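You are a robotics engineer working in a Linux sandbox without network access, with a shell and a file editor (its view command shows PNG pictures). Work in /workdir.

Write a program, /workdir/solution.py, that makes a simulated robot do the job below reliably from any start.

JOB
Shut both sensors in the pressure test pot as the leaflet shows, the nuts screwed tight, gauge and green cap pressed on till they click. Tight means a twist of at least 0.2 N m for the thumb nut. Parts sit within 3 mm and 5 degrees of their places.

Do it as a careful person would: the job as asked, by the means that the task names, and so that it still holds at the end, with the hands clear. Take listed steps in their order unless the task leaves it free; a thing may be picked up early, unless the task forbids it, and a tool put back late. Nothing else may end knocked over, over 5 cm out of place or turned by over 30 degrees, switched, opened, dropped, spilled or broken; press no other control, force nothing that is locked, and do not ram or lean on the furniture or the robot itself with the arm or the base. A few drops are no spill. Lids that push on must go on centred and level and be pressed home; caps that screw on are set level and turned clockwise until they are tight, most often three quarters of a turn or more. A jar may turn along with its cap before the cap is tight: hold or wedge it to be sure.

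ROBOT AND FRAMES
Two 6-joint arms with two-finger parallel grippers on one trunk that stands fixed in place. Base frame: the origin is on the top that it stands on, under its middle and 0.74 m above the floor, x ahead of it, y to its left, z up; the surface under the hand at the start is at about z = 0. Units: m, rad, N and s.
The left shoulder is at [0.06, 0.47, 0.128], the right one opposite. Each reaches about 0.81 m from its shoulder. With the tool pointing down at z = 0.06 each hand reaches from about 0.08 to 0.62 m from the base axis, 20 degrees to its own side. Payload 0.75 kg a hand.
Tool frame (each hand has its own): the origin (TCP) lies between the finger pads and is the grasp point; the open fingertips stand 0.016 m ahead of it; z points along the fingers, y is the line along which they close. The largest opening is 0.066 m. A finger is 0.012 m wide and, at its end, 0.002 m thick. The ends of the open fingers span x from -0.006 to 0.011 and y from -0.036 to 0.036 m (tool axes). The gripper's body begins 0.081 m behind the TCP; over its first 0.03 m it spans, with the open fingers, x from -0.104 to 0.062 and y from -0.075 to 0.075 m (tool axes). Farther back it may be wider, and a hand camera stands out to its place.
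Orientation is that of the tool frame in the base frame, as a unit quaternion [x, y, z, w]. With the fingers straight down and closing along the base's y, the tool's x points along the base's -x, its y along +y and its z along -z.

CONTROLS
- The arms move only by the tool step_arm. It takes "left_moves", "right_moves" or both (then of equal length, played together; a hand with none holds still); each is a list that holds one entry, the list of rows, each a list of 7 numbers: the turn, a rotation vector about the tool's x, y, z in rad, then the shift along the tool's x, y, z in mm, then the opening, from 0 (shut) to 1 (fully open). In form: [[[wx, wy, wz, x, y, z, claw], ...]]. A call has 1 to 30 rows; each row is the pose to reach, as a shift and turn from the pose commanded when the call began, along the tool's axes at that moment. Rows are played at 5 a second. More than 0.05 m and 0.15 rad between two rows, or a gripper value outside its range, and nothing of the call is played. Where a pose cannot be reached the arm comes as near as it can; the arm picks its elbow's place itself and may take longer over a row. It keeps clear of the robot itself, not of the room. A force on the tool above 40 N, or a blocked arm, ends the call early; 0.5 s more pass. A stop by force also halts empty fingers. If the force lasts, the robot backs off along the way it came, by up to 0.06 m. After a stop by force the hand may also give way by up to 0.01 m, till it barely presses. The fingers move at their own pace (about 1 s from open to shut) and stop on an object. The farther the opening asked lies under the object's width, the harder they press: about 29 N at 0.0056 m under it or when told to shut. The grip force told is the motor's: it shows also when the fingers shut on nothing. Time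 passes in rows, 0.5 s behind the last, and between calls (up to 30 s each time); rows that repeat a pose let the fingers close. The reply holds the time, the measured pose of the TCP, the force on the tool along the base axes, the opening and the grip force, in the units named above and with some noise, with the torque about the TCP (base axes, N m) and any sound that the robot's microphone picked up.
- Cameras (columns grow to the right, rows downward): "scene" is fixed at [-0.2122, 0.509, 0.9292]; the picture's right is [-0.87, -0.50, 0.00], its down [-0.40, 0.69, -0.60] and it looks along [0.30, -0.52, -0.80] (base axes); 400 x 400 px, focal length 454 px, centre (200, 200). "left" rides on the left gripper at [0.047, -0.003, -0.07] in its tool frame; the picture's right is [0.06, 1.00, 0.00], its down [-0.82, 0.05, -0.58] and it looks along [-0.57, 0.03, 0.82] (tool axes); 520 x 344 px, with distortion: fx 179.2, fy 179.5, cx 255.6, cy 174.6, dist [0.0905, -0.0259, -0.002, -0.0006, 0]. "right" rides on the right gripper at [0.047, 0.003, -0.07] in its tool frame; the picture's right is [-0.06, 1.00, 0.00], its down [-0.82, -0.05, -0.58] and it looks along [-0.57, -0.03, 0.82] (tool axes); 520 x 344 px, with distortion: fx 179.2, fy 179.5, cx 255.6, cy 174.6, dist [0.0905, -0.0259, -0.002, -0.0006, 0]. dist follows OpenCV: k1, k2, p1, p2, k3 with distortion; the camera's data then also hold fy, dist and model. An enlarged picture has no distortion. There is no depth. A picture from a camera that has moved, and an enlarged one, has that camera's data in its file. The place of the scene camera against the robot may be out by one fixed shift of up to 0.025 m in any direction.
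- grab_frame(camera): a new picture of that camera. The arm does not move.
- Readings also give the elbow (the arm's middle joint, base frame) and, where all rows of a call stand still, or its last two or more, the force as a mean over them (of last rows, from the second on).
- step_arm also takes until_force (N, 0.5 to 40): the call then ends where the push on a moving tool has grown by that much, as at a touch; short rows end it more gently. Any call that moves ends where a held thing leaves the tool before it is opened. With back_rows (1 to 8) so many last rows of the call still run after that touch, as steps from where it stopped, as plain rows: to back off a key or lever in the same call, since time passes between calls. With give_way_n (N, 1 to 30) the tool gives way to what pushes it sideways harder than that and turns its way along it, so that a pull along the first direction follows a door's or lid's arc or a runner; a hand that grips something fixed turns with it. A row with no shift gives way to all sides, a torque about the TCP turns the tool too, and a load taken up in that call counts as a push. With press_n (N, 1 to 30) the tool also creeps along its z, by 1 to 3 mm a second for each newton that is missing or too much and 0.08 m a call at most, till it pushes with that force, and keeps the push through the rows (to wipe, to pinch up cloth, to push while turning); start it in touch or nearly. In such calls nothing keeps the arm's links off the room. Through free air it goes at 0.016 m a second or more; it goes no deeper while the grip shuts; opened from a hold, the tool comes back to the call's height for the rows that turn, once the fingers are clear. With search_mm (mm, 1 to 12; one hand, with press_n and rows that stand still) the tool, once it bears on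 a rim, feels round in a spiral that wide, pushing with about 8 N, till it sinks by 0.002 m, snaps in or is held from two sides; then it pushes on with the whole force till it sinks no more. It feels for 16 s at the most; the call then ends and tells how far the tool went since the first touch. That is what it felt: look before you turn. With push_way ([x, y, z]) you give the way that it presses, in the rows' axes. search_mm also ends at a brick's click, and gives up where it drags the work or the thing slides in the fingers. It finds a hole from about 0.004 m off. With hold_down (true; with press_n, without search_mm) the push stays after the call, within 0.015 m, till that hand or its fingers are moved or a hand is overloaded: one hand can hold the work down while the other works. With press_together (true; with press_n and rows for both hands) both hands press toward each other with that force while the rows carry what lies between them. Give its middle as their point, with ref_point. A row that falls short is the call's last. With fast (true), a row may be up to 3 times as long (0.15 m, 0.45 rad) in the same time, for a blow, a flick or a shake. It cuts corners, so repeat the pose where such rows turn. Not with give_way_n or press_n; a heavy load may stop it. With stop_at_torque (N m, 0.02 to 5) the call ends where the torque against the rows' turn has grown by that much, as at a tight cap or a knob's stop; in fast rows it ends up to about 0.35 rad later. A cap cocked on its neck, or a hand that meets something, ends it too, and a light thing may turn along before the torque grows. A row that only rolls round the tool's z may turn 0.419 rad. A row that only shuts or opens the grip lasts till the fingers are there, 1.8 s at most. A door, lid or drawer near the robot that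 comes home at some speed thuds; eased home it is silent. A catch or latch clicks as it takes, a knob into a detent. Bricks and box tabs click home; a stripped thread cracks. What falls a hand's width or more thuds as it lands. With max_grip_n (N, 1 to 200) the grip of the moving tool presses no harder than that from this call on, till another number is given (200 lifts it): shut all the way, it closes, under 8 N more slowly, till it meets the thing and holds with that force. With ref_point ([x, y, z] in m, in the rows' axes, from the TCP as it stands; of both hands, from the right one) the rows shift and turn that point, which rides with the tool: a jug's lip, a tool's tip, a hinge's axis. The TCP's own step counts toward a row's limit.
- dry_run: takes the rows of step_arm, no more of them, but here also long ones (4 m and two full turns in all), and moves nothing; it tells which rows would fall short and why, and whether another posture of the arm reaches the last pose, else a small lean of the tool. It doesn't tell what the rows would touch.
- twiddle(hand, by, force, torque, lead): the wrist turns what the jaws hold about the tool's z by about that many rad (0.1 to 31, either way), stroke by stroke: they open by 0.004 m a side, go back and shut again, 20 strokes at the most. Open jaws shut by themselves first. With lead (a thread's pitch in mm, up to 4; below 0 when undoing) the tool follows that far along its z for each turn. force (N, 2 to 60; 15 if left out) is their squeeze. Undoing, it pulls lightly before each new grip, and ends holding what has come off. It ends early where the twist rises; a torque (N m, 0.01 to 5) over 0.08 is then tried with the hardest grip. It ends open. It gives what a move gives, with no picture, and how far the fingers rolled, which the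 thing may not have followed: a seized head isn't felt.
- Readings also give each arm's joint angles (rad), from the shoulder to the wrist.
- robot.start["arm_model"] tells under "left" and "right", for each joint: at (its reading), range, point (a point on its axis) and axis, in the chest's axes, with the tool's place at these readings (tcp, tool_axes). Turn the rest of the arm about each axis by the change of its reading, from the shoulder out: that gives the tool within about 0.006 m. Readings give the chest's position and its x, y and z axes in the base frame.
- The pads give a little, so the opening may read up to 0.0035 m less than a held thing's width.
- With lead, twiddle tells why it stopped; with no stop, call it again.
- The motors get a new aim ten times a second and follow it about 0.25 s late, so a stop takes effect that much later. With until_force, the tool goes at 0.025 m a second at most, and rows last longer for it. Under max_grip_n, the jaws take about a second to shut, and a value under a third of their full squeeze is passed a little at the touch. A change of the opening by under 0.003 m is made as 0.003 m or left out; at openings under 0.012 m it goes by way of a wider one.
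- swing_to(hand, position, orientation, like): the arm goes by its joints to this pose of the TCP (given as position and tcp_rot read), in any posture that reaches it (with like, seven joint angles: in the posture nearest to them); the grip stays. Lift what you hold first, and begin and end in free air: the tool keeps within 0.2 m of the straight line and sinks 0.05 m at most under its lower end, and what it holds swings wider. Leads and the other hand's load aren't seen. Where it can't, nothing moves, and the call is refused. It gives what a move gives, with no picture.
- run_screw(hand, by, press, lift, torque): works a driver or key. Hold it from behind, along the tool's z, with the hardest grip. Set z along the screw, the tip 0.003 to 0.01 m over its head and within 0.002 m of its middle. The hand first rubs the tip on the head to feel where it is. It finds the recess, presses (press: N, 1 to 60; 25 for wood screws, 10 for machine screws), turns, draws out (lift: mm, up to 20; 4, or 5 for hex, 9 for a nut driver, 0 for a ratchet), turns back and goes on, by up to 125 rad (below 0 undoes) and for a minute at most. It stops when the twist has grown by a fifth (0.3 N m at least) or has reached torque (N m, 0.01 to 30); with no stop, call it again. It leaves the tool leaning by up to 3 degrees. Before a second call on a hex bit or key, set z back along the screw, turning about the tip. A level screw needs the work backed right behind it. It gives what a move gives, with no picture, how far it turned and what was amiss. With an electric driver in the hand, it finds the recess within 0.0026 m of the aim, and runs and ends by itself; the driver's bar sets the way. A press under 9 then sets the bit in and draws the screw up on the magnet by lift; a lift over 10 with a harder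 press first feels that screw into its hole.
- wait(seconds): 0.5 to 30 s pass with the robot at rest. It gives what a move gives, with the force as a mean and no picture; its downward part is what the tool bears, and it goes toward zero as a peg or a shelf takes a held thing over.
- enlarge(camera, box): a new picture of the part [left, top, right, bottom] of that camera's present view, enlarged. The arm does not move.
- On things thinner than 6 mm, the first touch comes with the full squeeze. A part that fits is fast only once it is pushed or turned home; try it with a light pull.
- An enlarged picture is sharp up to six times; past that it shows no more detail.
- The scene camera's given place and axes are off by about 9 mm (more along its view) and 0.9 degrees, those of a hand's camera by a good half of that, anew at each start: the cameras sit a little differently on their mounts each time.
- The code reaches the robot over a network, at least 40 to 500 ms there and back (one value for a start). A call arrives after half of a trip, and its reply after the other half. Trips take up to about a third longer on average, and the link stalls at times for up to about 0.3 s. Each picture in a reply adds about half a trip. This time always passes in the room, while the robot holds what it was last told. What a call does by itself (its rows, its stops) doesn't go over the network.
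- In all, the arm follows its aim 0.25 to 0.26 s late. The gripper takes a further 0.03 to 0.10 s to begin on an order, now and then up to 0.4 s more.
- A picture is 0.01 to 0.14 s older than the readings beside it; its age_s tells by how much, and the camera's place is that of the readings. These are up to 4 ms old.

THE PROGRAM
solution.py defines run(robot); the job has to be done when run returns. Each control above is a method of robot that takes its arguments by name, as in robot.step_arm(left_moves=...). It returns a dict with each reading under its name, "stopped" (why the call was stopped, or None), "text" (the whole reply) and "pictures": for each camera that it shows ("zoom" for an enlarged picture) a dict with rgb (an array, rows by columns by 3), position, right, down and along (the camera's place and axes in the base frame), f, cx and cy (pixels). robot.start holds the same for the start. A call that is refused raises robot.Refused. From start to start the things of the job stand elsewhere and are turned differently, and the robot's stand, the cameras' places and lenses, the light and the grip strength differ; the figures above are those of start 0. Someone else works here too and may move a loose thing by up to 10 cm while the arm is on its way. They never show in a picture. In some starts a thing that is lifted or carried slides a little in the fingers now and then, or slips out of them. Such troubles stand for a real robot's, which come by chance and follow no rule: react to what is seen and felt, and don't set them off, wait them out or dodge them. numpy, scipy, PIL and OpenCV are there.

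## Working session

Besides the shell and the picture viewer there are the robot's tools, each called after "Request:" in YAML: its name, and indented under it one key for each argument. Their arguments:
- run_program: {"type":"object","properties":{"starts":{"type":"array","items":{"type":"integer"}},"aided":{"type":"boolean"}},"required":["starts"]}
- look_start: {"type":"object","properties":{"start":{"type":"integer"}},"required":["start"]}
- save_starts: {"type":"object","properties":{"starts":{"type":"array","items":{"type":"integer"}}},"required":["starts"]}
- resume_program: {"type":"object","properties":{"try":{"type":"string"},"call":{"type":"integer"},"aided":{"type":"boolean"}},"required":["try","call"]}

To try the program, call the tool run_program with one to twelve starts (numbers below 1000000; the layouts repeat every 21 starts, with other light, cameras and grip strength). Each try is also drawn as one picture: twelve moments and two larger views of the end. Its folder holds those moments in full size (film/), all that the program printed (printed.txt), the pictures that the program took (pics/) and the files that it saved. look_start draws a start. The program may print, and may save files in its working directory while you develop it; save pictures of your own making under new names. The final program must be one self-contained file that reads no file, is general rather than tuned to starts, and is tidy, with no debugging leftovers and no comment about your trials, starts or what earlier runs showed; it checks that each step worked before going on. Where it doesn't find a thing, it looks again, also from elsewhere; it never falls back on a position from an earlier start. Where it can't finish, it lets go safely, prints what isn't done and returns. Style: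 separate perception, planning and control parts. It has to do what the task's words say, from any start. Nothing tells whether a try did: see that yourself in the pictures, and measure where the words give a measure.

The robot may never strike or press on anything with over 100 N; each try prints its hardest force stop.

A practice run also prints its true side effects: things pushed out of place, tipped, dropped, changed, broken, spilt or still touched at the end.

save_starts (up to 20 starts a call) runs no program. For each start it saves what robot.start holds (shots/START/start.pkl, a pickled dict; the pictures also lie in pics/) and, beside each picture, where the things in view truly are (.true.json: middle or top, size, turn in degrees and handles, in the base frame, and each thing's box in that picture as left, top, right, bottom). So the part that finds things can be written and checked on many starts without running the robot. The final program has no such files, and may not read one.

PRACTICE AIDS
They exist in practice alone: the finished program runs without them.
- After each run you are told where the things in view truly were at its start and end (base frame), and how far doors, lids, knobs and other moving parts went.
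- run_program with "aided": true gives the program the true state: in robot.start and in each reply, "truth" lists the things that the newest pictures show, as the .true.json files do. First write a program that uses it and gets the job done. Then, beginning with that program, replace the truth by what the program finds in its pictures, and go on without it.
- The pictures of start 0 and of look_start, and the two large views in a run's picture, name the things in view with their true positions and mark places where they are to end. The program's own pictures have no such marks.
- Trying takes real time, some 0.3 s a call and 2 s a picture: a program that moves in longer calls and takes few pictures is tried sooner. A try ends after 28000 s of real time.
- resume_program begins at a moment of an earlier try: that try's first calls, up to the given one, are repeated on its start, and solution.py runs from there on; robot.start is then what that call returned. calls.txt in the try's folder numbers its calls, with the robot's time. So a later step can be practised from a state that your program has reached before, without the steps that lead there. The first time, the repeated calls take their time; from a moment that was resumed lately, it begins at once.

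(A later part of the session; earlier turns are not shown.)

```bash
cd /workdir && cat src/e_planning.py
```

```text
# ======================================================================
# Planning: grasps, viewpoints and paths that keep clear of everything.
# ======================================================================

DOWN = turn(y=np.pi)


class Trouble(Exception):
    """A step cannot go on as planned."""


class Room:
    """All that one arm has to keep clear of."""

    FAR = 40.0

    def __init__(self, belief, hand, ignore=(), reserved=()):
        self.belief, self.hand, self.chain = belief, hand, belief.chains[hand]
        carried = belief.carried_by(hand)
        self.load = [(belief.mean[name], belief.parts[name]) for name in carried]
        self.things = [(belief.where(name), shape) for name, shape in belief.parts.items()
                       if name not in carried and name not in ignore] + belief.clutter
        self.robot = MAST + list(reserved)
        if other_than(hand) not in ignore:
            self.robot += belief.arm_bodies(other_than(hand))
        self.pedestal = belief.limbs(hand, self.chain.home)[0]
        self.foot = pose(self.chain.shoulder * (1, 1, 0)), ARM_FOOT

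    def gap(self, T, shape, bodies):
        gap = min(self.FAR, apply(T, shape.points)[:, 2].min())
        for B, body in bodies:
            gap = gap_between(T, shape, B, body, gap)
        return gap

    def gaps(self, q, opening):
        """The clearances of the fingers, of the rest of the arm, and of what the hand carries."""
        T, bodies = self.belief.tool_at(self.hand, q), self.things + self.robot
        fingers, palm = gripper(round(opening))
        _, upper_arm, forearm = self.belief.limbs(self.hand, q)
        own = [self.pedestal, upper_arm]
        read = self.chain.forward(q)[0]
        tips, body = (gap_between(read, shape, *self.foot, self.gap(T, shape, bodies + own))
                      for shape in (fingers, palm))
        load = min([self.FAR] + [self.gap(T @ held, shape, bodies + own + [self.foot]) for held, shape in self.load])
        return np.array([tips, min(body, self.gap(*forearm, bodies)), load])

    def strain(self, q):
        """How awkward a posture is: near a joint's limit, stretched out, or with a straight wrist."""
        wrist = self.chain.forward(q)[2][4]
        stretch = length(wrist - self.chain.shoulder)
        margin = min(self.chain.margin(q), abs(q[4]) - 0.25)
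        if margin < 0.1 or stretch > 597:
            return np.inf
        return max(0.0, 0.45 - margin) * 6 + (max(0.0, stretch - 530) / 35) ** 2

    def cost(self, T, opening, low, high, daring=0.0, way=UP):
        """How bad it is to work between these heights over T; `daring` takes from the clearances that are due."""
        total = 0.0
        for height in np.linspace(low, high, 2 + int(high - low) // 60):
            q = self.belief.joints_for(self.hand, pose(height * way) @ T)
            if q is None or self.strain(q) == np.inf:
                return np.inf
            fingers, arm, _ = self.gaps(q, opening)
            if fingers < 0.3 - daring or arm < 3 - daring:
                return np.inf
            total = max(total, self.strain(q) + max(0.0, 3 - fingers) + (max(0.0, 25 - arm) / 9) ** 2)
        return total

    def sweep(self, T, opening, rise):
        """The widest span of the wrist's roll through which the hand is clear at T, and the strain over T."""
        q, raised = (self.belief.joints_for(self.hand, shift(z=height) @ T) for height in (0, rise))
        if q is None or raised is None:
            return 0.0, 0.0, np.inf
        rolls = np.linspace(-2.7, 2.7, 19)
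        clear = [np.all(self.gaps(self.chain.rolled(q, roll), opening)[:2] > (0.3, 12)) for roll in rolls]
        spans = [[roll for roll, _ in group] for free, group in itertools.groupby(zip(rolls, clear), lambda x: x[1]) if free]
        widest = max(spans, key=len, default=[0.0])
        return widest[0], widest[-1], max(self.strain(self.chain.rolled(posture, 0.0)) for posture in (q, raised))

    def is_clear(self, path, opening, needed):
        for a, b in zip(path, path[1:]):
            count = int(np.abs(b - a) @ (500, 500, 400, 200, 250, 120) / 18) + 1
            for k in sorted(range(1, count + 1), key=lambda k: -(k & -k)):
                if np.any(self.gaps(a + (b - a) * k / count, opening) < needed):
                    return False
        return True

    def raised(self, q, height):
        """The posture with the tool lifted to this height, and drawn in as far as that takes."""
        T = self.belief.tool_at(self.hand, q)
        inward = unit((self.chain.shoulder - T[:3, 3]) * (1, 1, 0))
        for back in range(0, 200, 20):
            lifted = self.belief.joints_for(self.hand, pose(max(0, height - T[2, 3]) * UP + back * inward) @ T, q)
            if lifted is not None and self.strain(lifted) < 3:
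                return lifted
        return q

    def paths(self, start, goal):
        """Joint paths, each with the clearance wanted for it: up, across and down, low ones first; then detours."""
        lowest = min(self.belief.tool_at(self.hand, q)[2, 3] for q in (start, goal))
        plain = [[start, self.raised(start, lowest + rise), self.raised(goal, lowest + rise), goal]
                 for rise in (0, 30, 60, 90, 120, 160, 200, 250)]
        yield from itertools.product((24, 14, 7), plain)
        rng = np.random.default_rng(0)
        for _ in range(60):
            first, last = (self.raised(q, rng.uniform(100, 330)) for q in (start, goal))
            via = first + (last - first) * rng.uniform(0, 1, 6)
            via[[1, 2, 4]] = self.chain.home[[1, 2, 4]] + rng.normal(0, 0.3, 3)
            if self.chain.margin(via) > 0.1:
                yield 7, [start, first, via, last, goal]
        yield from itertools.product((3, 0), plain)

    def route(self, goal, opening):
        """Joint waypoints of a clear way to the goal."""
        start = self.belief.joints[self.hand]
        if self.gaps(goal, opening).min() < 0:
            raise Trouble('the %s hand has no room where it has to go' % self.hand)
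        ends = np.minimum(self.gaps(start, opening), self.gaps(goal, opening))
        for margin, path in self.paths(start, goal):
            if self.is_clear(path, opening, np.minimum(margin, ends - 2)):
                return path[1:]
        raise Trouble('the %s hand has no clear way' % self.hand)

    def viewpoint(self, target, distances, elevations, heading=None, turns=(0, 20, -20, 40, -40)):
        """A free posture from which the hand's camera sees the target; the first choices are preferred."""
        if heading is None:
            heading = bearing(target - self.chain.shoulder)
        eye = self.belief.mean[self.hand + ' camera'][:3, 3]
        choices = sorted(itertools.product(*map(enumerate, (distances, elevations, turns))),
                         key=lambda choice: sum(rank for rank, _ in choice))
        for (_, distance), (_, elevation), (_, swing) in choices:
            way = heading + swing * DEG
            sight = compass(way) * np.cos(elevation * DEG) - UP * np.sin(elevation * DEG)
            T = pose(target - distance * sight) @ turn(z=way) @ DOWN @ turn(y=(elevation - 72) * DEG) @ pose(-eye)
            q = self.belief.joints_for(self.hand, T)
            if q is not None and self.strain(q) < 1 and self.gaps(q, OPEN).min() >= 30:
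                return q
        return None


def way_back(chain, T):
    """The tool's way from T, for each mm of height: along the fingers where the arm's foot overhangs, else up."""
    return T[:3, 2] / T[2, 2] if length((T[:3, 3] - chain.shoulder)[:2]) < 155 and T[2, 2] < -0.5 else UP


def way_out(belief, name):
    """The shifts that lift a gripped part. From under the rim of the arm's foot it is first drawn out."""
    hand = belief.parents[name]
    chain, T = belief.chains[hand], belief.where(name)
    spokes = (apply(T, belief.parts[name].points) - chain.shoulder) * (1, 1, 0)
    depth = ARM_FOOT.high[0] - np.linalg.norm(spokes, axis=1).min()
    way = way_back(chain, belief.where(hand))
    return [9 * UP + depth * unit(spokes.mean(axis=0)), 23 * way] if depth > 0 else [32 * way]


def fingers_down(way, lean):
    """The tool's pose with its fingertips at the origin, turned and leaning by so many degrees."""
    return turn(z=way * DEG) @ DOWN @ turn(y=lean * DEG) @ pose(-FINGERTIP)


class Handling:
    """How a kind of part is taken: the fingertips go to one of `points`, best the first, and close along one of
    `bearings`. The part looks the same `folds` times in a turn."""

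    def __init__(self, width, points, bearings=(0, 180), leans=(0, 15, -15, 22, -22, 30, -30, 38, -38, 43), folds=24,
                 spare=14.0, slack=8.0, headroom=55.0):
        self.width, self.folds, self.headroom = width, folds, headroom
        self.opening, self.loose = min(OPEN, width + spare), width + min(spare, slack)
        self.styles = sorted(
            (((lean / 15) ** 2 * 0.5 + (abs(wrap(way, 180)) / 15 if folds == 2 else 0)
              + length(np.subtract(point, points[0])) / 10, shift(*point) @ fingers_down(way, lean))
             for point, way, lean in itertools.product(points, bearings, leans)), key=lambda style: style[0])

    def spins(self):
        return [turn(z=2 * np.pi * k / self.folds) for k in range(self.folds)]


HANDLING = {
    'base': Handling(6.0, [RODS[0] + 50 * UP], range(0, 360, 30), (0,), folds=1, headroom=110),
    'lower seal': Handling(7.0, [(0, 49, 2.0)], leans=(-9,), folds=36),
    'cradle': Handling(7.2, [(x, 0, 14.5) for x in (0, 7, 14, 21)], leans=(0, 3, -3, 8, -8, 17, -17), folds=2,
                       spare=7.5, slack=5),
    'sensor': Handling(8.5, [(0, 0, 51)], (0, 180, 20, 200, -20, 160, 45, 225, -45, 135), folds=2, slack=4),
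    'barrel': Handling(4.7, [(0, 47.65, 72)]),
    'upper seal': Handling(8.6, [(0, 49.7, 3.0)], leans=(0, 10, -10)),
    'lid': Handling(21.8, [(0, 0, 19)], range(0, 120, 20), folds=3),
    'nut': Handling(24.7, [(0, 0, 5)], [0]),
    'gauge': Handling(49.8, [(0, 0, 25)], [0]),
    'cap': Handling(13.4, [(0, 0, 7)], [0], (15, 20, -25, -30, 30, -35, 45, -45, -55), folds=36),
}


class Seat:
    """A part's place in the pot's frame. It comes down from `rise` above it, may first touch at `rim`,
    and goes without force as far as `drop`. Let go, it stays at `rest`. If it cannot be felt to go in,
    it is enough that it is `centred` so closely."""

    def __init__(self, place, rise, rim, drop=0.0, rest=0.0, clicks=False, tipped=0.0, centred=0.0):
        self.place, self.rise, self.rim, self.drop, self.rest = place, rise, rim, drop, rest
        self.clicks, self.tipped, self.centred = clicks, tipped, centred
        self.lowest = 0.0 if clicks else drop + 0.5

    def tipping(self, grasp):
        """How the part is tipped about the fingertips as it comes down: its far side hangs lower."""
        grip = apply(grasp, FINGERTIP) * (1, 1, 0)
        return pose(grip) @ turn(*np.cross(unit(grip), UP) * self.tipped * DEG) @ pose(-grip)


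NUTS = ['nut 1', 'nut 2', 'nut 3']
SEATS = {
    'lower seal': Seat(shift(z=14), 128, 12, 11.2, tipped=4.5),
    'cradle': Seat(shift(z=26), 116, 3),
    'sensor 1': Seat(shift(y=SLOT, z=33), 109, 13),
    'sensor 2': Seat(shift(y=-SLOT, z=33), 109, 13),
    'barrel': Seat(shift(z=20), 122, 6),
    'upper seal': Seat(shift(z=104.3), 38, 5.9, 3.8, centred=0.7),
    'lid': Seat(shift(z=107.8), 35, 16.2),
    **{name: Seat(shift(*rod[:2], 121.0), 28, 9.0, 5.8, 6.0) for name, rod in zip(NUTS, RODS)},
    'gauge': Seat(shift(z=132.0), 35, 10.8, 1.8, clicks=True),
    'cap': Seat(shift(*INLET[:2], 24.1), 25, 11, 7.5, clicks=True),
}
ON_TABLE = Seat(np.eye(4), 30, 0)
IN_HOLDER = ('sensor', 'gauge')


def plan_transfer(belief, name, place, seat, source=None, daring=0.0):
    """The best hand, its pose against the part, and the part's pose at its place; or None."""
    handling, source = HANDLING[kind_of(name)], belief.where(name) if source is None else source
    spins, best, lowest = handling.spins(), None, np.inf
    for hand in HANDS:
        room = Room(belief, hand, ignore=(name, other_than(hand)))
        for awkwardness, style in handling.styles:
            if awkwardness >= lowest:
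                break
            taking = [room.cost(T, handling.opening, 0, handling.headroom, daring, way_back(room.chain, T))
                      for T in (source @ spin @ style for spin in spins)]
            if awkwardness + min(taking) >= lowest:
                continue
            putting = [room.cost(place @ spin @ seat.tipping(style) @ style, handling.loose, seat.lowest, seat.rise)
                       for spin in spins]
            for (first, cost), (last, more) in itertools.product(zip(spins, taking), zip(spins, putting)):
                roll = wrap(bearing((place @ last)[:3, 0]) - bearing((source @ first)[:3, 0]))
                total = awkwardness + cost + more + 0.1 * abs(roll)
                if total < lowest:
                    best, lowest = (hand, first @ style, place @ last @ inverse(first)), total
    return best


def has_room(belief, name, T, margin):
    """Whether the part at T would be this far from the mast and from all else on the table."""
    others = [(belief.where(other), shape) for other, shape in belief.parts.items() if other != name]
    return all(gap_between(T, belief.parts[name], *body, margin) >= margin for body in MAST + belief.clutter + others)


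def table_spots(belief, name, place, seat):
    """Free poses for a part on the table, from which it can be brought to its place: close by, or near the pot."""
    T = belief.where(name)
    here = shift(*T[:2, 3]) @ turn(z=bearing(T[:3, 0]))
    close = [pose(far * compass(way * DEG)) @ here for far in (18, 28, 40) for way in range(0, 360, 30)
             if belief.parents[name] is None]
    yaws = (0, 90, 45, 135) if HANDLING[kind_of(name)].folds == 2 else (0,)
    grid = sorted((shift(x, y) @ turn(z=yaw * DEG) for x in range(100, 380, 35) for y in range(-315, 350, 35)
                   for yaw in yaws), key=lambda spot: length(spot[:2, 3] - (220, 0)))
    for spots, margin in ((close, 5), (grid, 50), (grid, 20)):
        for spot in itertools.islice((spot for spot in spots if has_room(belief, name, spot, margin)), 24):
            if plan_transfer(belief, name, place, seat, spot):
                yield spot


def plan_relay(belief, name, place, seat, daring=0.0):
    """A transfer to a spot on the table from which the part can be brought to its place; or None."""
    spots = itertools.islice(table_spots(belief, name, place, seat), 8)
    return next(filter(None, (plan_transfer(belief, name, spot, ON_TABLE, daring=daring) for spot in spots)), None)


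def plan_parking(belief, name, place, seat):
    """A pose on the table for a held part, from which it can be brought to its place; or None."""
    poses = (plan_placing(belief, name, spot, ON_TABLE) for spot in table_spots(belief, name, place, seat))
    return next((T for T in poses if T is not None), None)


def plan_placing(belief, name, place, seat):
    """The best pose at its place for a part as it sits in the hand; or None."""
    handling, hand = HANDLING[kind_of(name)], belief.parents[name]
    room, grasp = Room(belief, hand, ignore=(other_than(hand),)), inverse(belief.mean[name])
    poses = [place @ spin for spin in handling.spins()]
    costs = [room.cost(T @ seat.tipping(grasp) @ grasp, handling.loose, seat.lowest, seat.rise, daring=3.0)
             + 2 * (T is not poses[0]) for T in poses]
    return poses[np.argmin(costs)] if min(costs) < np.inf else None


def plan_tamping(belief, name):
    """The best hand and its pose in the pot's frame to press a ring down, near the ring's highest side; or None."""
    seat, base = SEATS[name], belief.where('base')
    highest, top = bearing(-belief.between('base', name)[:3, 2]), SHAPES[name].high[2] + 1.5
    best, lowest = None, np.inf
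    for hand in HANDS:
        room = Room(belief, hand, ignore=(name, other_than(hand)))
        for aside, way, lean in itertools.product((0, 15, -15, 30, -30), (0, 180, 90, 270), (0, 10, -10, 20, -20)):
            T = (seat.place @ turn(z=highest + aside * DEG) @ shift(49.5 if way % 180 else 52, 0, top)
                 @ fingers_down(way, lean))
            awkwardness = (aside / 20) ** 2 + (lean / 15) ** 2
            if awkwardness < lowest:
                total = awkwardness + room.cost(base @ T, 0, 0, seat.rise)
                if total < lowest:
                    best, lowest = (hand, T), total
    return best
```

```bash
cd /workdir && cat src/f_control.py
```

```text
# ======================================================================
# Control: moving soft joints with friction to where they are wanted.
# ======================================================================

class Friction:
    """How far a joint's aim must lead the joint before it moves, either way. Learnt while moving."""

    SCATTER = 3e-3

    def __init__(self):
        self.state = np.c_[np.zeros(6), np.ones(6)]
        self.cov = np.tile(np.diag([0.005 ** 2, 0.35 ** 2]), (6, 1, 1))

    @staticmethod
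    def usual(reach, ways):
        sag = np.array([0, -0.04 * reach, -6.0, 0, 0, 0])
        return (sag + ways * np.array([1.8, 7 + 0.022 * reach, 8.0, 3.5, 4.0, 3.0])) * 1e-3

    def lead(self, reach, ways):
        return self.state[:, 0] + self.state[:, 1] * self.usual(reach, ways)

    def forget(self, amount):
        self.cov[:, 0, 0] += amount ** 2
        self.cov[:, 1, 1] += 0.02 ** 2

    def learn(self, reach, ways, shortfall):
        rows = np.c_[np.ones(6), self.usual(reach, ways)] * (ways != 0)[:, None]
        shared = np.einsum('jab,jb->ja', self.cov, rows)
        gain = shared / ((shared * rows).sum(axis=1) + self.SCATTER ** 2)[:, None]
        self.state += gain * shortfall[:, None]
        self.state = np.clip(self.state, (-0.012, 0.5), (0.012, 1.8))
        self.cov -= gain[:, :, None] * shared[:, None, :]


class Arm:
    """Drives one arm. Rows count from the commanded pose, so that pose is kept track of."""

    GIVE = np.array([23, 3.8, 4.2, 80, 27, 80]) * 1e-6  # rad for each N mm on a joint

    def __init__(self, robot, belief, hand, arms):
        self.robot, self.belief, self.hand, self.arms = robot, belief, hand, arms
        self.chain, self.friction = belief.chains[hand], Friction()
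        self.command = self.chain.forward(self.joints)[0]
        self.opening, self.reply, self.heard, self.stop = OPEN, robot.start, '', ''

    @property
    def joints(self):
        return self.belief.joints[self.hand]

    @property
    def tool(self):
        return self.belief.where(self.hand)

    @property
    def width(self):
        return self.belief.openings[self.hand]

    @property
    def wound(self):
        return self.chain.handed * self.joints[5]

    @property
    def bears(self):
        """Whether the tool rests on something."""
        return self.reply[self.hand + '_contact_force'][2] > 6.5

    def lead(self, q, ways=0):
        return self.friction.lead(self.reach(q), ways)

    def reach(self, q):
        return length((self.chain.forward(q)[0][:3, 3] - self.chain.shoulder)[:2])

    def joints_for(self, T, afresh=False):
        """The joints for a pose: near the present ones, or worked out afresh."""
        q = self.belief.joints_for(self.hand, T, None if afresh else self.joints)
        if q is None or self.chain.margin(q) < 0:
            raise Trouble('the %s hand cannot reach' % self.hand)
        return q

    def take(self, reply):
        self.reply = reply
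        self.heard += str(reply.get('heard') or '')
        self.belief.sense(reply)

    def anchor(self):
        """Commands the present pose outright, after which the commanded pose is known."""
        T = self.chain.forward(self.joints + self.lead(self.joints))[0]
        try:
            self.take(self.robot.swing_to(
                hand=self.hand, position=(T[:3, 3] / 1000).tolist(),
                orientation=Rotation.from_matrix(T[:3, :3]).as_quat().tolist(),
                like=np.insert(self.joints, 2, 0.0).tolist()))
        except self.robot.Refused:
            T = self.chain.forward(self.joints)[0]
        self.command = T

    def play(self, aims, **options):
        """Plays joint aims as rows; tells whether all of them ran."""
        poses = []
        for aim in aims:
            before = poses[-1] if poses else self.command
            step = step_of(inverse(before) @ self.chain.forward(aim)[0])
            count = int(max(length(step[:3]) / 0.14, length(step[3:]) / 47)) + 1
            poses += [before @ step_pose(step * (k + 1) / count) for k in range(count)]
        return self.play_poses(poses, **options)

    def play_poses(self, poses, **options):
        while poses:
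            turned = [length(step_of(inverse(self.command) @ T)[:3]) > 2.8 for T in poses[:30]] + [True]
            batch, poses = poses[:turned.index(True)], poses[turned.index(True):]
            rows = [step_of(inverse(self.command) @ T).tolist() + [self.opening / OPEN] for T in batch]
            self.take(self.robot.step_arm(**{self.hand + '_moves': [rows]}, **options))
            self.command, self.stop = batch[-1], self.reply['stopped'] or ''
            if self.stop:
                for arm in self.arms.values():
                    arm.anchor()
                return False
            if 'out of reach' in self.reply['text']:
                self.anchor()
                raise Trouble('the %s hand cannot reach' % self.hand)
        return True

    def follow(self, path, free=True):
        """Leads the joints along a path, each by its friction, and eases off at the end."""
        start, aims, ways, run = self.joints, [], np.zeros(6), np.zeros(6)
        for before, q in zip([start] + path[:-1], path):
            turned = (np.abs(q - before) > 1e-4) & (np.sign(q - before) != ways)
            ways, run = np.where(turned, np.sign(q - before), ways), np.where(turned, 0, run) + np.abs(q - before)
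            aims += [q + self.lead(q, ways)] if aims else [before + self.lead(q, ways), q + self.lead(q, ways)]
        goal = path[-1]
        done = self.play(aims + [aims[-1], goal + self.lead(goal)])
        self.friction.forget(1e-3 + 4e-3 * min(1.0, length(goal - start)))
        if done and free and not self.bears:
            self.friction.learn(self.reach(goal), ways * (run > 4e-3), goal - self.joints)
        return done

    def travel(self, waypoints, pace=35.0):
        """Goes by joint waypoints, easing in and out of each, at about `pace` mm a row."""
        path = []
        for a, b in zip([self.joints] + waypoints, waypoints):
            step = step_of(inverse(self.chain.forward(a)[0]) @ self.chain.forward(b)[0])
            count = int(1.4 * max(length(step[3:]), 270 * np.abs(b - a).max()) / pace) + 2
            if np.abs(b - a).max() > 1e-3:
                path += [a + (b - a) * (1 - np.cos(np.pi * k / count)) / 2 for k in range(1, count + 1)]
        if path and not self.follow(path):
            raise Trouble('the %s arm was stopped on its way' % self.hand)

    def go(self, goal, ignore=()):
        self.travel(Room(self.belief, self.hand, ignore).route(goal, self.width))

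    def line(self, start, end, pace):
        """The joints along a straight line between two poses of the tool."""
        step = step_of(inverse(start) @ end)
        count = int(max(length(step[3:]), 200 * length(step[:3])) / pace) + 1
        return [self.joints_for(start @ step_pose(step * k / count)) for k in range(1, count + 1)]

    def glide(self, T, pace=10.0, free=True):
        return self.follow(self.line(self.tool, T, pace), free)

    def approach(self, T, beyond=0.0, free=True, way=UP):
        """Backs off and comes down to T, and on `beyond` it, dragging every joint the same way each time."""
        q = self.joints_for(T)
        rise = self.joints_for(pose(8 * way) @ T) - q
        J = self.chain.forward(q)[1]
        ways = np.where(np.abs(rise) > 2e-3, np.sign(rise), np.where(T[2, :3] @ J[3:] < -50, -1, 1))
        back = ways * np.maximum(np.abs(rise), (6e-3, 10e-3, 8e-3, 7e-3, 8e-3, 10e-3))
        deeper = self.line(T, shift(z=-beyond) @ T, 3.0) if beyond else []
        return self.follow([q + back, q + back, q + back / 2, q] + deeper, free)

    def miss(self, T):
        """How far the fingertips are from where they would be with the tool at T, and the angle between."""
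        return apply(self.tool, FINGERTIP) - apply(T, FINGERTIP), length(step_of(inverse(T) @ self.tool)[:3])

    def settle(self, T, within, way=UP):
        """Repeats the approach until the fingertips are this near their aim sideways."""
        for _ in range(7):
            if not self.approach(T, way=way):
                raise Trouble('the %s arm was stopped' % self.hand)
            offset, angle = self.miss(T)
            if self.bears and offset[2] > 3:
                raise Trouble('the %s hand meets something' % self.hand)
            if self.bears and offset[2] > -1 and length(offset[:2]) < 1 + within:
                self.relax()
                return True
            if length(offset[:2]) < within and abs(offset[2]) < 0.5 + 1.5 * within and angle < 0.004 + 0.006 * within:
                return True
        return False

    def push(self, T, force, point):
        """Aims at T and leans on from there, so that a point of the tool presses straight down."""
        q = self.joints_for(T)
        tool, J, _ = self.chain.forward(q)
        torques = J.T @ np.r_[np.cross(point, -tool[2, :3]), -tool[2, :3]] * force
        aim = q + self.lead(q, np.sign(self.joints_for(shift(z=-3) @ T) - q)) + self.GIVE * torques
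        step = step_of(inverse(self.command) @ self.chain.forward(aim)[0])
        return self.play_poses([self.command @ step_pose(step * min(1, k / 4)) for k in range(1, 6)])

    def relax(self):
        """Stops pressing on whatever the tool touches."""
        self.play([self.joints + self.lead(self.joints)] * 2)

    def roll(self, angle, pace=0.41, about=(0, 0, 0), **options):
        """Lets the fingers reach their opening, then turns the tool about its axis or one beside it."""
        count = int(abs(angle) / pace) + 1
        return self.play_poses([self.command @ pose(about) @ turn(z=angle * k / count) @ inverse(pose(about))
                                for k in range(count + 1)], **options)

    def set_opening(self, opening, **options):
        if opening != self.opening:
            self.opening = opening
            self.play_poses([self.command], **options)
```

```bash
cd /workdir && sed -n 1,290p src/g_job.py
```

```text
# ======================================================================
# The job: the leaflet's steps, each one checked before the next.
# ======================================================================

class Job:
    TRIES = 6
    NUT_OPENING = 42.0
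    TWIST = 0.33
    # What a hand looks at on its side of the table: the spot, and its distance, elevation and swing.
    OUTLOOKS = [((150, 230, 0), 340, 72, 0), ((200, 200, 0), 330, 60, -45), ((120, 200, 0), 330, 80, 50),
                ((200, 0, 30), 330, 55, 0)]

    def __init__(self, robot):
        self.robot, self.belief = robot, Belief(robot.start)
        self.eyes = Eyes(robot, self.belief)
        self.arms = {}
        self.arms.update({hand: Arm(robot, self.belief, hand, self.arms) for hand in HANDS})
        self.homes = dict(self.belief.joints)
        self.finder, self.origins, self.places = None, {}, {}
        self.steps = [('make room round the base', self.make_room, 'base')]
        self.steps += [('put in the ' + name, self.place, name) for name in list(SEATS)[:7]]
        for name in NUTS:
            self.steps += [('put on ' + name, self.place, name), ('run down ' + name, self.run_down, name)]
        self.steps += [('tighten ' + name, self.tighten, name) for name in NUTS * 2]
        self.steps += [('press on the ' + name, self.place, name) for name in ('gauge', 'cap')]

    def do(self):
        self.get_bearings()
        while self.steps:
            self.attempt(*self.steps[0][1:])
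            self.steps.pop(0)

    def attempt(self, step, name):
        for tries in range(self.TRIES):
            try:
                if tries:
                    self.recover(name)
                return step(name)
            except (Trouble, self.robot.Refused) as trouble:
                print('Trouble:', trouble)
        raise Trouble('all tries with the %s have failed' % name)

    # ---- looking

    def visit(self, hand, target, *choices, reserved=(), **more):
        """Moves a hand to where its camera sees the target; tells whether there is such a place."""
        q = Room(self.belief, hand, reserved=reserved).viewpoint(np.array(target, float), *choices, **more)
        if q is not None:
            self.arms[hand].go(q)
            self.arms[hand].set_opening(OPEN)
        return q is not None

    def get_bearings(self):
        """Surveys the table; if the pictures do not agree with each other, anew and with the other hand first."""
        for tries, needed in enumerate((0.7, 0.7, 0.6, 0.4)):
            try:
                return self.survey(HANDS[::(-1) ** tries], needed)
            except (Trouble, self.robot.Refused) as trouble:
                print('Trouble:', trouble)
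        raise Trouble('the table cannot be surveyed')

    def survey(self, hands, needed):
        """Finds all parts, and with them the errors of the arms and cameras."""
        self.belief.forget()
        for hand, arm in self.arms.items():
            arm.anchor()
            self.eyes.measure_fingers(hand)
        self.finder, views = Finder(self.belief, self.eyes), []
        for hand in hands:
            side = 1 if hand == 'left' else -1
            for target, distance, elevation, swing in self.OUTLOOKS:
                if self.visit(hand, np.multiply(target, (1, side, 1)), [distance, distance + 40], [elevation],
                              turns=[side * swing]):
                    views.append(self.eyes.view(hand))
                    self.finder.take_stock(views[-1])
                    if len(views) in (2, 4, 6):
                        self.finder.review(views)
        if self.finder.review(views) < needed:
            raise Trouble('the pictures of the table do not agree')
        views.append(self.eyes.view('scene'))
        self.finder.take_stock(views[-1], [])
        self.finder.place_leaflet(views)
        self.eyes.denied.clear()
        self.search(STOCK)
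        self.belief.clutter.append((self.belief.where('lower seal'), SEAL_REST))

    def search(self, names, near=(150, 0)):
        """Looks over the table, beginning near a spot, until each of these parts has been seen twice."""
        belief = self.belief
        spots = sorted(itertools.product((20, 160, 300), (-400, -260, -110, 110, 260, 400)),
                       key=lambda spot: length(np.subtract(spot, near)))
        for look in range(len(spots) + 8):
            missing = self.finder.missing(names)
            if not missing or not spots:
                break
            guessed = [name for name in missing if name in belief.parts]
            spot = belief.where(guessed[look % len(guessed)])[:2, 3] if guessed and look % 3 < 2 else spots.pop(0)
            hand = min(HANDS[::1 if spot[1] > 0 else -1], key=lambda hand: len(belief.carried_by(hand)))
            turns = np.roll((0, 35, -35, 70, -70), -look)
            if self.visit(hand, (*spot, 0), (270, 310, 360), (85, 75, 62), turns=turns):
                self.finder.take_stock(self.eyes.view(hand), names)
        lost = [name for name in names if name not in belief.parts]
        if lost:
            raise Trouble('the %s is not to be found' % ', '.join(lost))

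    def make_way(self, worker, work=()):
        """Parks the other hand where it sees the pot from the side and is clear of the worker at these poses."""
        belief, hand = self.belief, other_than(worker)
        postures = [q for q in (belief.joints_for(worker, T) for T in work) if q is not None]
        reserved = [body for q in postures for body in belief.arm_bodies(worker, q)]
        if not self.visit(hand, apply(belief.where('base'), (0, 0, 70)), (300, 340, 400, 470), (33, 42, 55),
                          reserved=reserved):
            self.arms[hand].go(self.homes[hand])

    def sees(self, *names, first=HANDS[0]):
        """Looks with both hands' cameras, then closer at each part that is amiss. Tells whether all were seen."""
        hands = first, other_than(first)
        seen = self.eyes.look(hands[0], *names) | self.eyes.look(hands[1], *names)
        return all(name in seen or len(names) > 1 and any(name in self.eyes.look(hand, name) for hand in hands)
                   for name in names)

    def loose_parts(self):
        return [name for name in STOCK if name in self.belief.parts and self.belief.parents[name] is None]

    # ---- taking a part

    def refind(self, name):
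        """Makes sure of this part, and of the loose parts that pictures have denied."""
        doubtful = [other for other in self.loose_parts() if other in self.eyes.denied]
        for other in doubtful:
            self.finder.distrust(other)
        self.search(sorted({name, *doubtful}, key=STOCK.index), self.belief.where(name)[:2, 3])

    def make_room(self, name):
        """Draws the empty base by a rod away from the robot's mast, if no hand would fit in at the inlet."""
        belief = self.belief
        self.refind(name)
        T = belief.where(name)
        short = min(35.0, 126 - length(apply(T, INLET)[:2]))
        place = pose(short * unit(T[:3, 3] * (1, 1, 0))) @ T
        plan = plan_transfer(belief, name, place, ON_TABLE) if short > 8 and has_room(belief, name, place, 10) else None
        if plan is None:
            return
        arm = self.grip(name, plan, ON_TABLE)
        belief.attach(name, None)
        drawn = place @ inverse(T)
        arm.glide(drawn @ arm.tool, 2.0, free=False)
        arm.relax()
        self.release(arm, name, drawn @ self.origins[name], None)
        if not self.sees(name, first=arm.hand):
            raise Trouble('the %s is not where it was drawn' % name)

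    def fetch(self, name):
        """Picks the part up with the hand that can place it; if none can, it is first set down where one can."""
        belief, seat = self.belief, SEATS[name]
        self.refind(name)
        place = belief.where('base') @ seat.place
        for daring in (0.0, 3.0, 7.0):
            plan = plan_transfer(belief, name, place, seat, daring=daring)
            if plan is None and kind_of(name) not in IN_HOLDER:
                relay = plan_relay(belief, name, place, seat, daring)
                if relay is not None:
                    self.set_aside(self.pick(name, relay, ON_TABLE), name)
                    plan = plan_transfer(belief, name, place, seat)
            if plan is not None:
                self.places[name] = seat.place @ inverse(place) @ plan[2]
                return self.pick(name, plan, seat)
        raise Trouble('no hand can bring the %s to its place' % name)

    def grip(self, name, plan, seat):
        """Shuts the fingers on a part as planned, and gives the arm that holds it."""
        belief, handling, (hand, grasp, place) = self.belief, HANDLING[kind_of(name)], plan
        arm = self.arms[hand]
        self.make_way(hand, [shift(z=height) @ T @ grasp for T, heights in (
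            (belief.where(name), (0, 60)), (place, (0, seat.rise))) for height in heights])
        way = way_back(arm.chain, belief.where(name) @ grasp)
        arm.go(arm.joints_for(pose(handling.headroom * way) @ belief.where(name) @ grasp, afresh=True))
        arm.set_opening(handling.opening)
        for height in (26, 0):
            if name not in self.eyes.look(hand, name):
                raise Trouble('the %s is not where it was' % name)
            T = pose(height * way) @ belief.where(name) @ grasp
            arm.glide(pose(8 * way) @ T)
            arm.settle(T, 1.0 if height == 0 else 3.0, way)
        arm.set_opening(0.0, max_grip_n=200)
        if not -4.5 < arm.width - handling.width < 2.5:
            raise Trouble('the fingers missed the %s' % name)
        self.origins[name] = belief.where(name)
        belief.attach(name, hand)
        aside = apply(belief.mean[name] @ grasp, FINGERTIP)[1]
        belief.mean[name] = shift(y=-aside) @ belief.mean[name]
        belief.loosen(name, spread(2, 0.7))
        return arm

    def pick(self, name, plan, seat):
        arm = self.grip(name, plan, seat)
        for step in way_out(self.belief, name):
            arm.glide(pose(step) @ arm.tool, min(10.0, length(step) / 3))
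        if not self.holds(arm, name):
            raise Trouble('the %s is not in the hand' % name)
        return arm

    def holds(self, arm, name):
        return arm.width > max(1.0, HANDLING[kind_of(name)].width - 5) and name in self.eyes.look(arm.hand, name)

    # ---- placing a part

    def aim(self, name, place, height):
        """The tool's pose with the held part this high over its place."""
        return self.belief.where('base') @ shift(z=height) @ place @ inverse(self.belief.mean[name])

    def offset(self, name):
        """Where the part is against its place."""
        return self.belief.between('base', name)[:3, 3] - SEATS[name].place[:3, 3]

    def inspect(self, arm, name):
        """Measures the held part against the pot."""
        self.belief.loosen(name, spread(0.3, 0.15))
        if not self.sees(name, 'base', first=arm.hand):
            raise Trouble('the %s is not seen over the pot' % name)

    def place(self, name):
        """Brings a part from where it is to its place in the pot."""
        seat = SEATS[name]
        if self.is_lodged(name):
            self.tamp(name)
        if self.is_seated(name) and not seat.clicks:
            return
        if self.belief.parents[name] not in HANDS:
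            self.fetch(name)
        arm = self.arms[self.belief.parents[name]]
        place = self.carry_over(arm, name)
        arm.settle(self.aim(name, place, self.offset(name)[2]), 1.5)
        arm.glide(self.aim(name, place, seat.rim + (12 if name == 'lower seal' else 7)), 7.0)
        if name == 'lower seal':
            self.hook_on(arm, name, place)
        else:
            self.insert(arm, name, place)
        if seat.clicks:
            self.press_home(arm, name, place)
        self.release(arm, name, shift(z=seat.rest) @ place)
        if not self.sees(name, 'base', first=arm.hand):
            raise Trouble('the %s is not seen in its place' % name)
        if self.is_lodged(name):
            self.tamp(name)
        if not self.is_seated(name):
            raise Trouble('the %s is not in its place' % name)

    def carry_over(self, arm, name):
        """Carries the held part over its place, minding how it has slid in the fingers. Gives its pose to be."""
        belief, seat = self.belief, SEATS[name]
        for there in (False, True):
            planned = belief.where('base') @ self.places.setdefault(name, seat.place)
            place = plan_placing(belief, name, planned, seat)
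            if place is None and kind_of(name) not in IN_HOLDER:
                self.set_aside(arm, name)
                raise Trouble('the %s has to be gripped anew' % name)
            turned = place is not None and not np.allclose(place, planned)
            if turned:
                self.places[name] = inverse(belief.where('base')) @ place
                self.make_way(arm.hand, [self.aim(name, self.places[name], height) for height in (0, seat.rise)])
            if turned or not there:
                arm.go(arm.joints_for(self.aim(name, self.places[name], seat.rise), afresh=True))
                self.inspect(arm, name)
        return self.places[name]

    def set_aside(self, arm, name):
        """Sets the held part down outside the pot: on a free spot of the table, or else where it was taken."""
        belief, seat = self.belief, SEATS[name]
        place = None if kind_of(name) in IN_HOLDER else plan_parking(
            belief, name, belief.where('base') @ seat.place, seat)
        place = self.origins[name] if place is None else place
        self.make_way(arm.hand, [shift(z=height) @ place @ inverse(belief.mean[name]) for height in (0, 60)])
        arm.go(arm.joints_for(shift(z=30) @ place @ inverse(belief.mean[name]), afresh=True))
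        if not self.holds(arm, name):
            raise Trouble('the %s is not in the hand' % name)
        T = place @ inverse(belief.mean[name])
        arm.glide(shift(z=12) @ T, 5.0)
        arm.settle(shift(z=5) @ T, 2.0)
        arm.glide(T, 2.0, free=False)
        self.release(arm, name, place, None)
        self.eyes.look(arm.hand, name)

    def is_seated(self, name):
        if name not in self.belief.parts or self.belief.parents[name] != 'base':
            return False
        offset, tilt = self.offset(name), tilt_of(self.belief.between('base', name))
        tilt_allowed = 3.0 if name in ('lower seal', 'barrel', 'lid') else 4.5 if name != 'cap' else 8.0
```

```bash
cd /workdir && sed -n 291,530p src/g_job.py
```

```text
        return length(offset[:2]) < 2.5 and offset[2] < SEATS[name].rest + 2.5 and tilt < tilt_allowed * DEG

    def is_lodged(self, name):
        """Whether a seal sits askew on its seat."""
        return ('seal' in name and name in self.belief.parts and self.belief.parents[name] == 'base'
                and not self.is_seated(name) and length(self.offset(name)[:2]) < 4.5 and self.offset(name)[2] < 10.5)

    def tamp(self, name):
        """Presses a lodged seal down with the shut fingertips."""
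        belief, seat = self.belief, SEATS[name]
        plan = plan_tamping(belief, name)
        if plan is None:
            raise Trouble('no hand can press the %s down' % name)
        arm, spot = self.arms[plan[0]], plan[1]
        self.make_way(arm.hand, [belief.where('base') @ shift(z=height) @ spot for height in (0, seat.rise)])
        arm.go(arm.joints_for(belief.where('base') @ shift(z=seat.rise) @ spot, afresh=True))
        arm.set_opening(0.0, max_grip_n=15)
        self.sees('base', first=arm.hand)
        arm.glide(belief.where('base') @ shift(z=28) @ spot, 7.0)
        self.sees('base', first=arm.hand)
        arm.settle(belief.where('base') @ shift(z=20) @ spot, 0.8)
        arm.glide(belief.where('base') @ spot, 2.5, free=False)
        arm.push(belief.where('base') @ spot, 6, FINGERTIP)
        arm.relax()
        arm.glide(shift(z=40) @ arm.tool, free=False)
        belief.put(name, seat.place, spread(2, 1.5), 'base')
        if not self.sees(name, 'base', first=arm.hand):
            raise Trouble('the %s is not seen in its place' % name)

    def hook_on(self, arm, name, place):
        """A finger does not fit between ring and boss, so the far side is hooked on and the near side let fall."""
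        drop, grasp = SEATS[name].drop, inverse(self.belief.mean[name])
        near = unit(apply(place @ grasp, FINGERTIP) * (1, 1, 0))
        hooked = place @ SEATS[name].tipping(grasp)
        arm.settle(self.aim(name, hooked, 23), 1.0)
        self.inspect(arm, name)
        arm.settle(self.aim(name, hooked, 21), 0.8)
        arm.glide(self.aim(name, hooked, drop + 3), 3.0, free=False)
        arm.glide(self.aim(name, pose(0.8 * near) @ hooked, drop), 2.0, free=False)

    def insert(self, arm, name, place):
        """Pecks in a widening spiral until the part goes past the rim of its seat, then lowers it without force."""
        seat, bias = SEATS[name], np.zeros(3)
        depth, levels = min(seat.rim - seat.drop, 3.5), [seat.rim]
        for peck in range(24):
            reach = 0.4 * np.sqrt(max(0, peck - 3))
            aside = reach * compass(2.4 * peck)
            sought = pose(aside) @ place @ turn(z=reach / 150 * np.sin(1.7 * peck))
            if peck % 2 == 0:
                if peck:
                    arm.glide(shift(z=6) @ arm.tool, free=False)
                self.inspect(arm, name)
                arm.settle(self.aim(name, sought, seat.rim + 3), 1.0)
            arm.approach(self.aim(name, pose(bias) @ sought, seat.rim + 0.5), 4.0, free=False)
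            offset = self.offset(name)
            if offset[2] < max(seat.rim, np.median(levels)) - 0.55 * depth or length(offset[:2]) < seat.centred:
                break
            levels.append(offset[2])
            bias -= 0.3 * (offset - aside) * (1, 1, 0)
        else:
            raise Trouble('the %s does not go in' % name)
        if self.offset(name)[2] > seat.drop + 1:
            arm.glide(self.aim(name, sought, seat.drop - 0.5), 3.0, free=False)
        self.inspect(arm, name)
        if self.offset(name)[2] > seat.drop + 2.5:
            raise Trouble('the %s is not down' % name)

    def press_home(self, arm, name, place):
        """Presses harder and harder, easing off in between, until the part clicks."""
        arm.heard = ''
        for force in (8, 13, 17, 20, 8, 22, 8, 24):
            clicked = 'snap' in arm.heard or 'click' in arm.heard
            arm.push(self.aim(name, place, max(0.0, self.offset(name)[2] - 2)), 12 if clicked else force,
                     self.belief.mean[name][:3, 3])
            if clicked:
                break
        arm.relax()
        if 'snap' not in arm.heard and 'click' not in arm.heard:
            raise Trouble('the %s did not click' % name)

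    def release(self, arm, name, place, parent='base'):
        arm.set_opening(HANDLING[kind_of(name)].loose)
        self.belief.put(name, place, spread(2, 1.5) if parent else spread((0.2, 0.2, 3), (3, 3, 0.4)), parent)
        arm.glide(shift(z=HANDLING[kind_of(name)].headroom - 15) @ arm.tool, free=False)

    # ---- screwing the nuts down

    def gap_under(self, name):
        return self.belief.between('lid', name)[2, 3] - LID_TOP

    def on_nut(self, hand, name, roll=None):
        """The tool's pose upright on the nut, with the wrist at this roll."""
        belief = self.belief
        T = pose(belief.where(name)[:3, 3], belief.where('base')[:3, :3]) @ shift(z=4.5 + FINGERTIP[2]) @ DOWN
        if roll is None:
            return T
        q = belief.joints_for(hand, T)
        if q is None:
            raise Trouble('the %s hand cannot reach the %s' % (hand, name))
        return belief.tool_at(hand, belief.chains[hand].rolled(q, roll))

    def take_station(self, name):
        """Brings the hand that can turn the nut farthest in one stroke over it. Gives its arm and that span."""
        belief = self.belief
        options = []
        for hand in HANDS:
            room = Room(belief, hand, ignore=(name, other_than(hand)))
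            low, high, strain = room.sweep(self.on_nut(hand, name), self.NUT_OPENING, 35)
            if high - low > 0.8 and strain < np.inf:
                options.append((high - low - strain - length(belief.between(name, hand)[:2, 3]) / 250, hand, low, high))
        if not options:
            raise Trouble('no hand can turn the %s' % name)
        _, hand, low, high = max(options)
        arm = self.arms[hand]
        self.make_way(hand, [self.on_nut(hand, name, roll) for roll in np.linspace(low, high, 8)])
        arm.go(arm.joints_for(shift(z=35) @ self.on_nut(hand, name, low), afresh=True))
        arm.set_opening(self.NUT_OPENING)
        if not self.sees(name, 'base', first=hand):
            raise Trouble('the %s is not on its rod' % name)
        arm.glide(shift(z=8) @ self.on_nut(hand, name, low))
        return arm, low, high

    def stroke(self, arm, name, low, angle, pace, **limits):
        """Winds the wrist back, grips the nut and turns it clockwise. Tells whether the twist stopped that."""
        belief = self.belief
        if arm.wound > low + 0.05:
            arm.roll(low - arm.wound)
        arm.settle(self.on_nut(arm.hand, name, low), 1.2)
        arm.opening = 0.0
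        arm.roll(angle, pace, **limits)
        stop, turned, width = arm.stop, arm.wound - low, arm.width
        arm.set_opening(self.NUT_OPENING)
        if not 19 < width < 27:
            raise Trouble('the fingers missed the %s' % name)
        belief.mean[name] = shift(z=-min(turned / (2 * np.pi), max(0.0, self.gap_under(name)))) @ belief.mean[name]
        belief.loosen(name, spread(0.2, (0.1, 0.1, 0.2)))
        belief.loosen('base', spread((0, 0, 1), (1, 1, 0)))
        if 'base' not in self.eyes.look(other_than(arm.hand), 'base', name):
            self.eyes.look(arm.hand, 'base', name)
        return 'torque' in stop or 'twist' in stop

    def run_down(self, name):
        """Stops short of the lid: one nut that bears on it alone would lever it up."""
        arm, low, high = self.take_station(name)
        for _ in range(int(50 / (high - low))):
            if self.gap_under(name) < 1.2:
                return arm.glide(shift(z=35) @ arm.tool, free=False)
            angle = min(high - low, 2 * np.pi * (self.gap_under(name) - 0.8))
            self.stroke(arm, name, low, angle, 0.41, stop_at_torque=0.15, max_grip_n=12)
        raise Trouble('the %s does not run down' % name)

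    def tighten(self, name):
        arm, low, high = self.take_station(name)
        angle = min(high - low, 2.7)
        for _ in range(int(20 / angle)):
            stalled = self.stroke(arm, name, low, angle, 0.15, stop_at_torque=self.TWIST, max_grip_n=200)
            if stalled and self.gap_under(name) < 1.0:
                return arm.glide(shift(z=35) @ arm.tool, free=False)
        raise Trouble('the %s does not get tight' % name)

    # ---- when something has gone wrong

    def back_off(self, arm, name=None):
        """Lifts a hand straight out of the work; a part that it no longer holds is forgotten."""
        belief = self.belief
        arm.relax()
        for held in belief.carried_by(arm.hand):
            if not self.holds(arm, held):
                belief.attach(held, None)
        if not belief.carried_by(arm.hand) and arm.opening < 1:
            arm.set_opening(HANDLING[kind_of(name)].loose if name else OPEN)
        for _ in range(8):
            if Room(belief, arm.hand).gaps(arm.joints, arm.width).min() > 10 and belief.where(arm.hand)[2, 3] > 60:
                break
            arm.glide(pose(25 * way_back(arm.chain, arm.tool)) @ arm.tool, free=False)

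    def recover(self, name):
        """Gets the hands clear and finds out where the pot and the part are now."""
        belief = self.belief
        for arm in self.arms.values():
            self.back_off(arm, name)
        if name == 'base' or 'base' in self.eyes.denied:
            self.find_pot()
        if name == 'base' or name in belief.parts and belief.parents[name] in HANDS:
            return
        if name not in belief.parts or belief.parents[name] != 'base' or not self.beholds(name):
            belief.parts.pop(name, None)
            self.search([name], belief.where(name)[:2, 3])

    def beholds(self, name):
        """Whether a part of the pot is seen, from where the hands are or from elsewhere."""
        if self.sees(name, 'base'):
            return True
        for hand, elevation in itertools.product(HANDS, (70, 40)):
            if not self.belief.carried_by(hand) and self.visit(
                    hand, self.belief.where(name)[:3, 3], (240, 290, 340), (elevation, elevation + 10)):
                if name in self.eyes.look(hand, name, 'base'):
                    return True
        return False

    def find_pot(self):
        """Seeks the pot anew if it is not where it was; what is in it goes along."""
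        belief = self.belief
        if self.beholds('base'):
            return
        T = belief.where('base')
        contents = {name: belief.parts.pop(name) for name in belief.carried_by('base')}
        del belief.parts['base']
        try:
            self.search(['base'], T[:2, 3])
        finally:
            belief.parts.update(contents)
            if 'base' not in belief.parts:
                belief.put('base', T, spread((0.2, 0.2, 5), (8, 8, 0.4)))

    def retire(self):
        """Sets down what a hand still holds, and takes the hands away."""
        belief = self.belief
        for hand, arm in self.arms.items():
            try:
                self.back_off(arm)
                for name in belief.carried_by(hand):
                    self.set_aside(arm, name)
                arm.go(self.homes[hand])
            except Exception as trouble:
                print('Trouble:', trouble)


def run(robot):
    job = Job(robot)
    try:
        job.do()
    except Exception as trouble:
        print('Giving up:', trouble)
    job.retire()
    print('Not done: ' + ', '.join(step[0] for step in job.steps) if job.steps else 'The pot is shut.')
```

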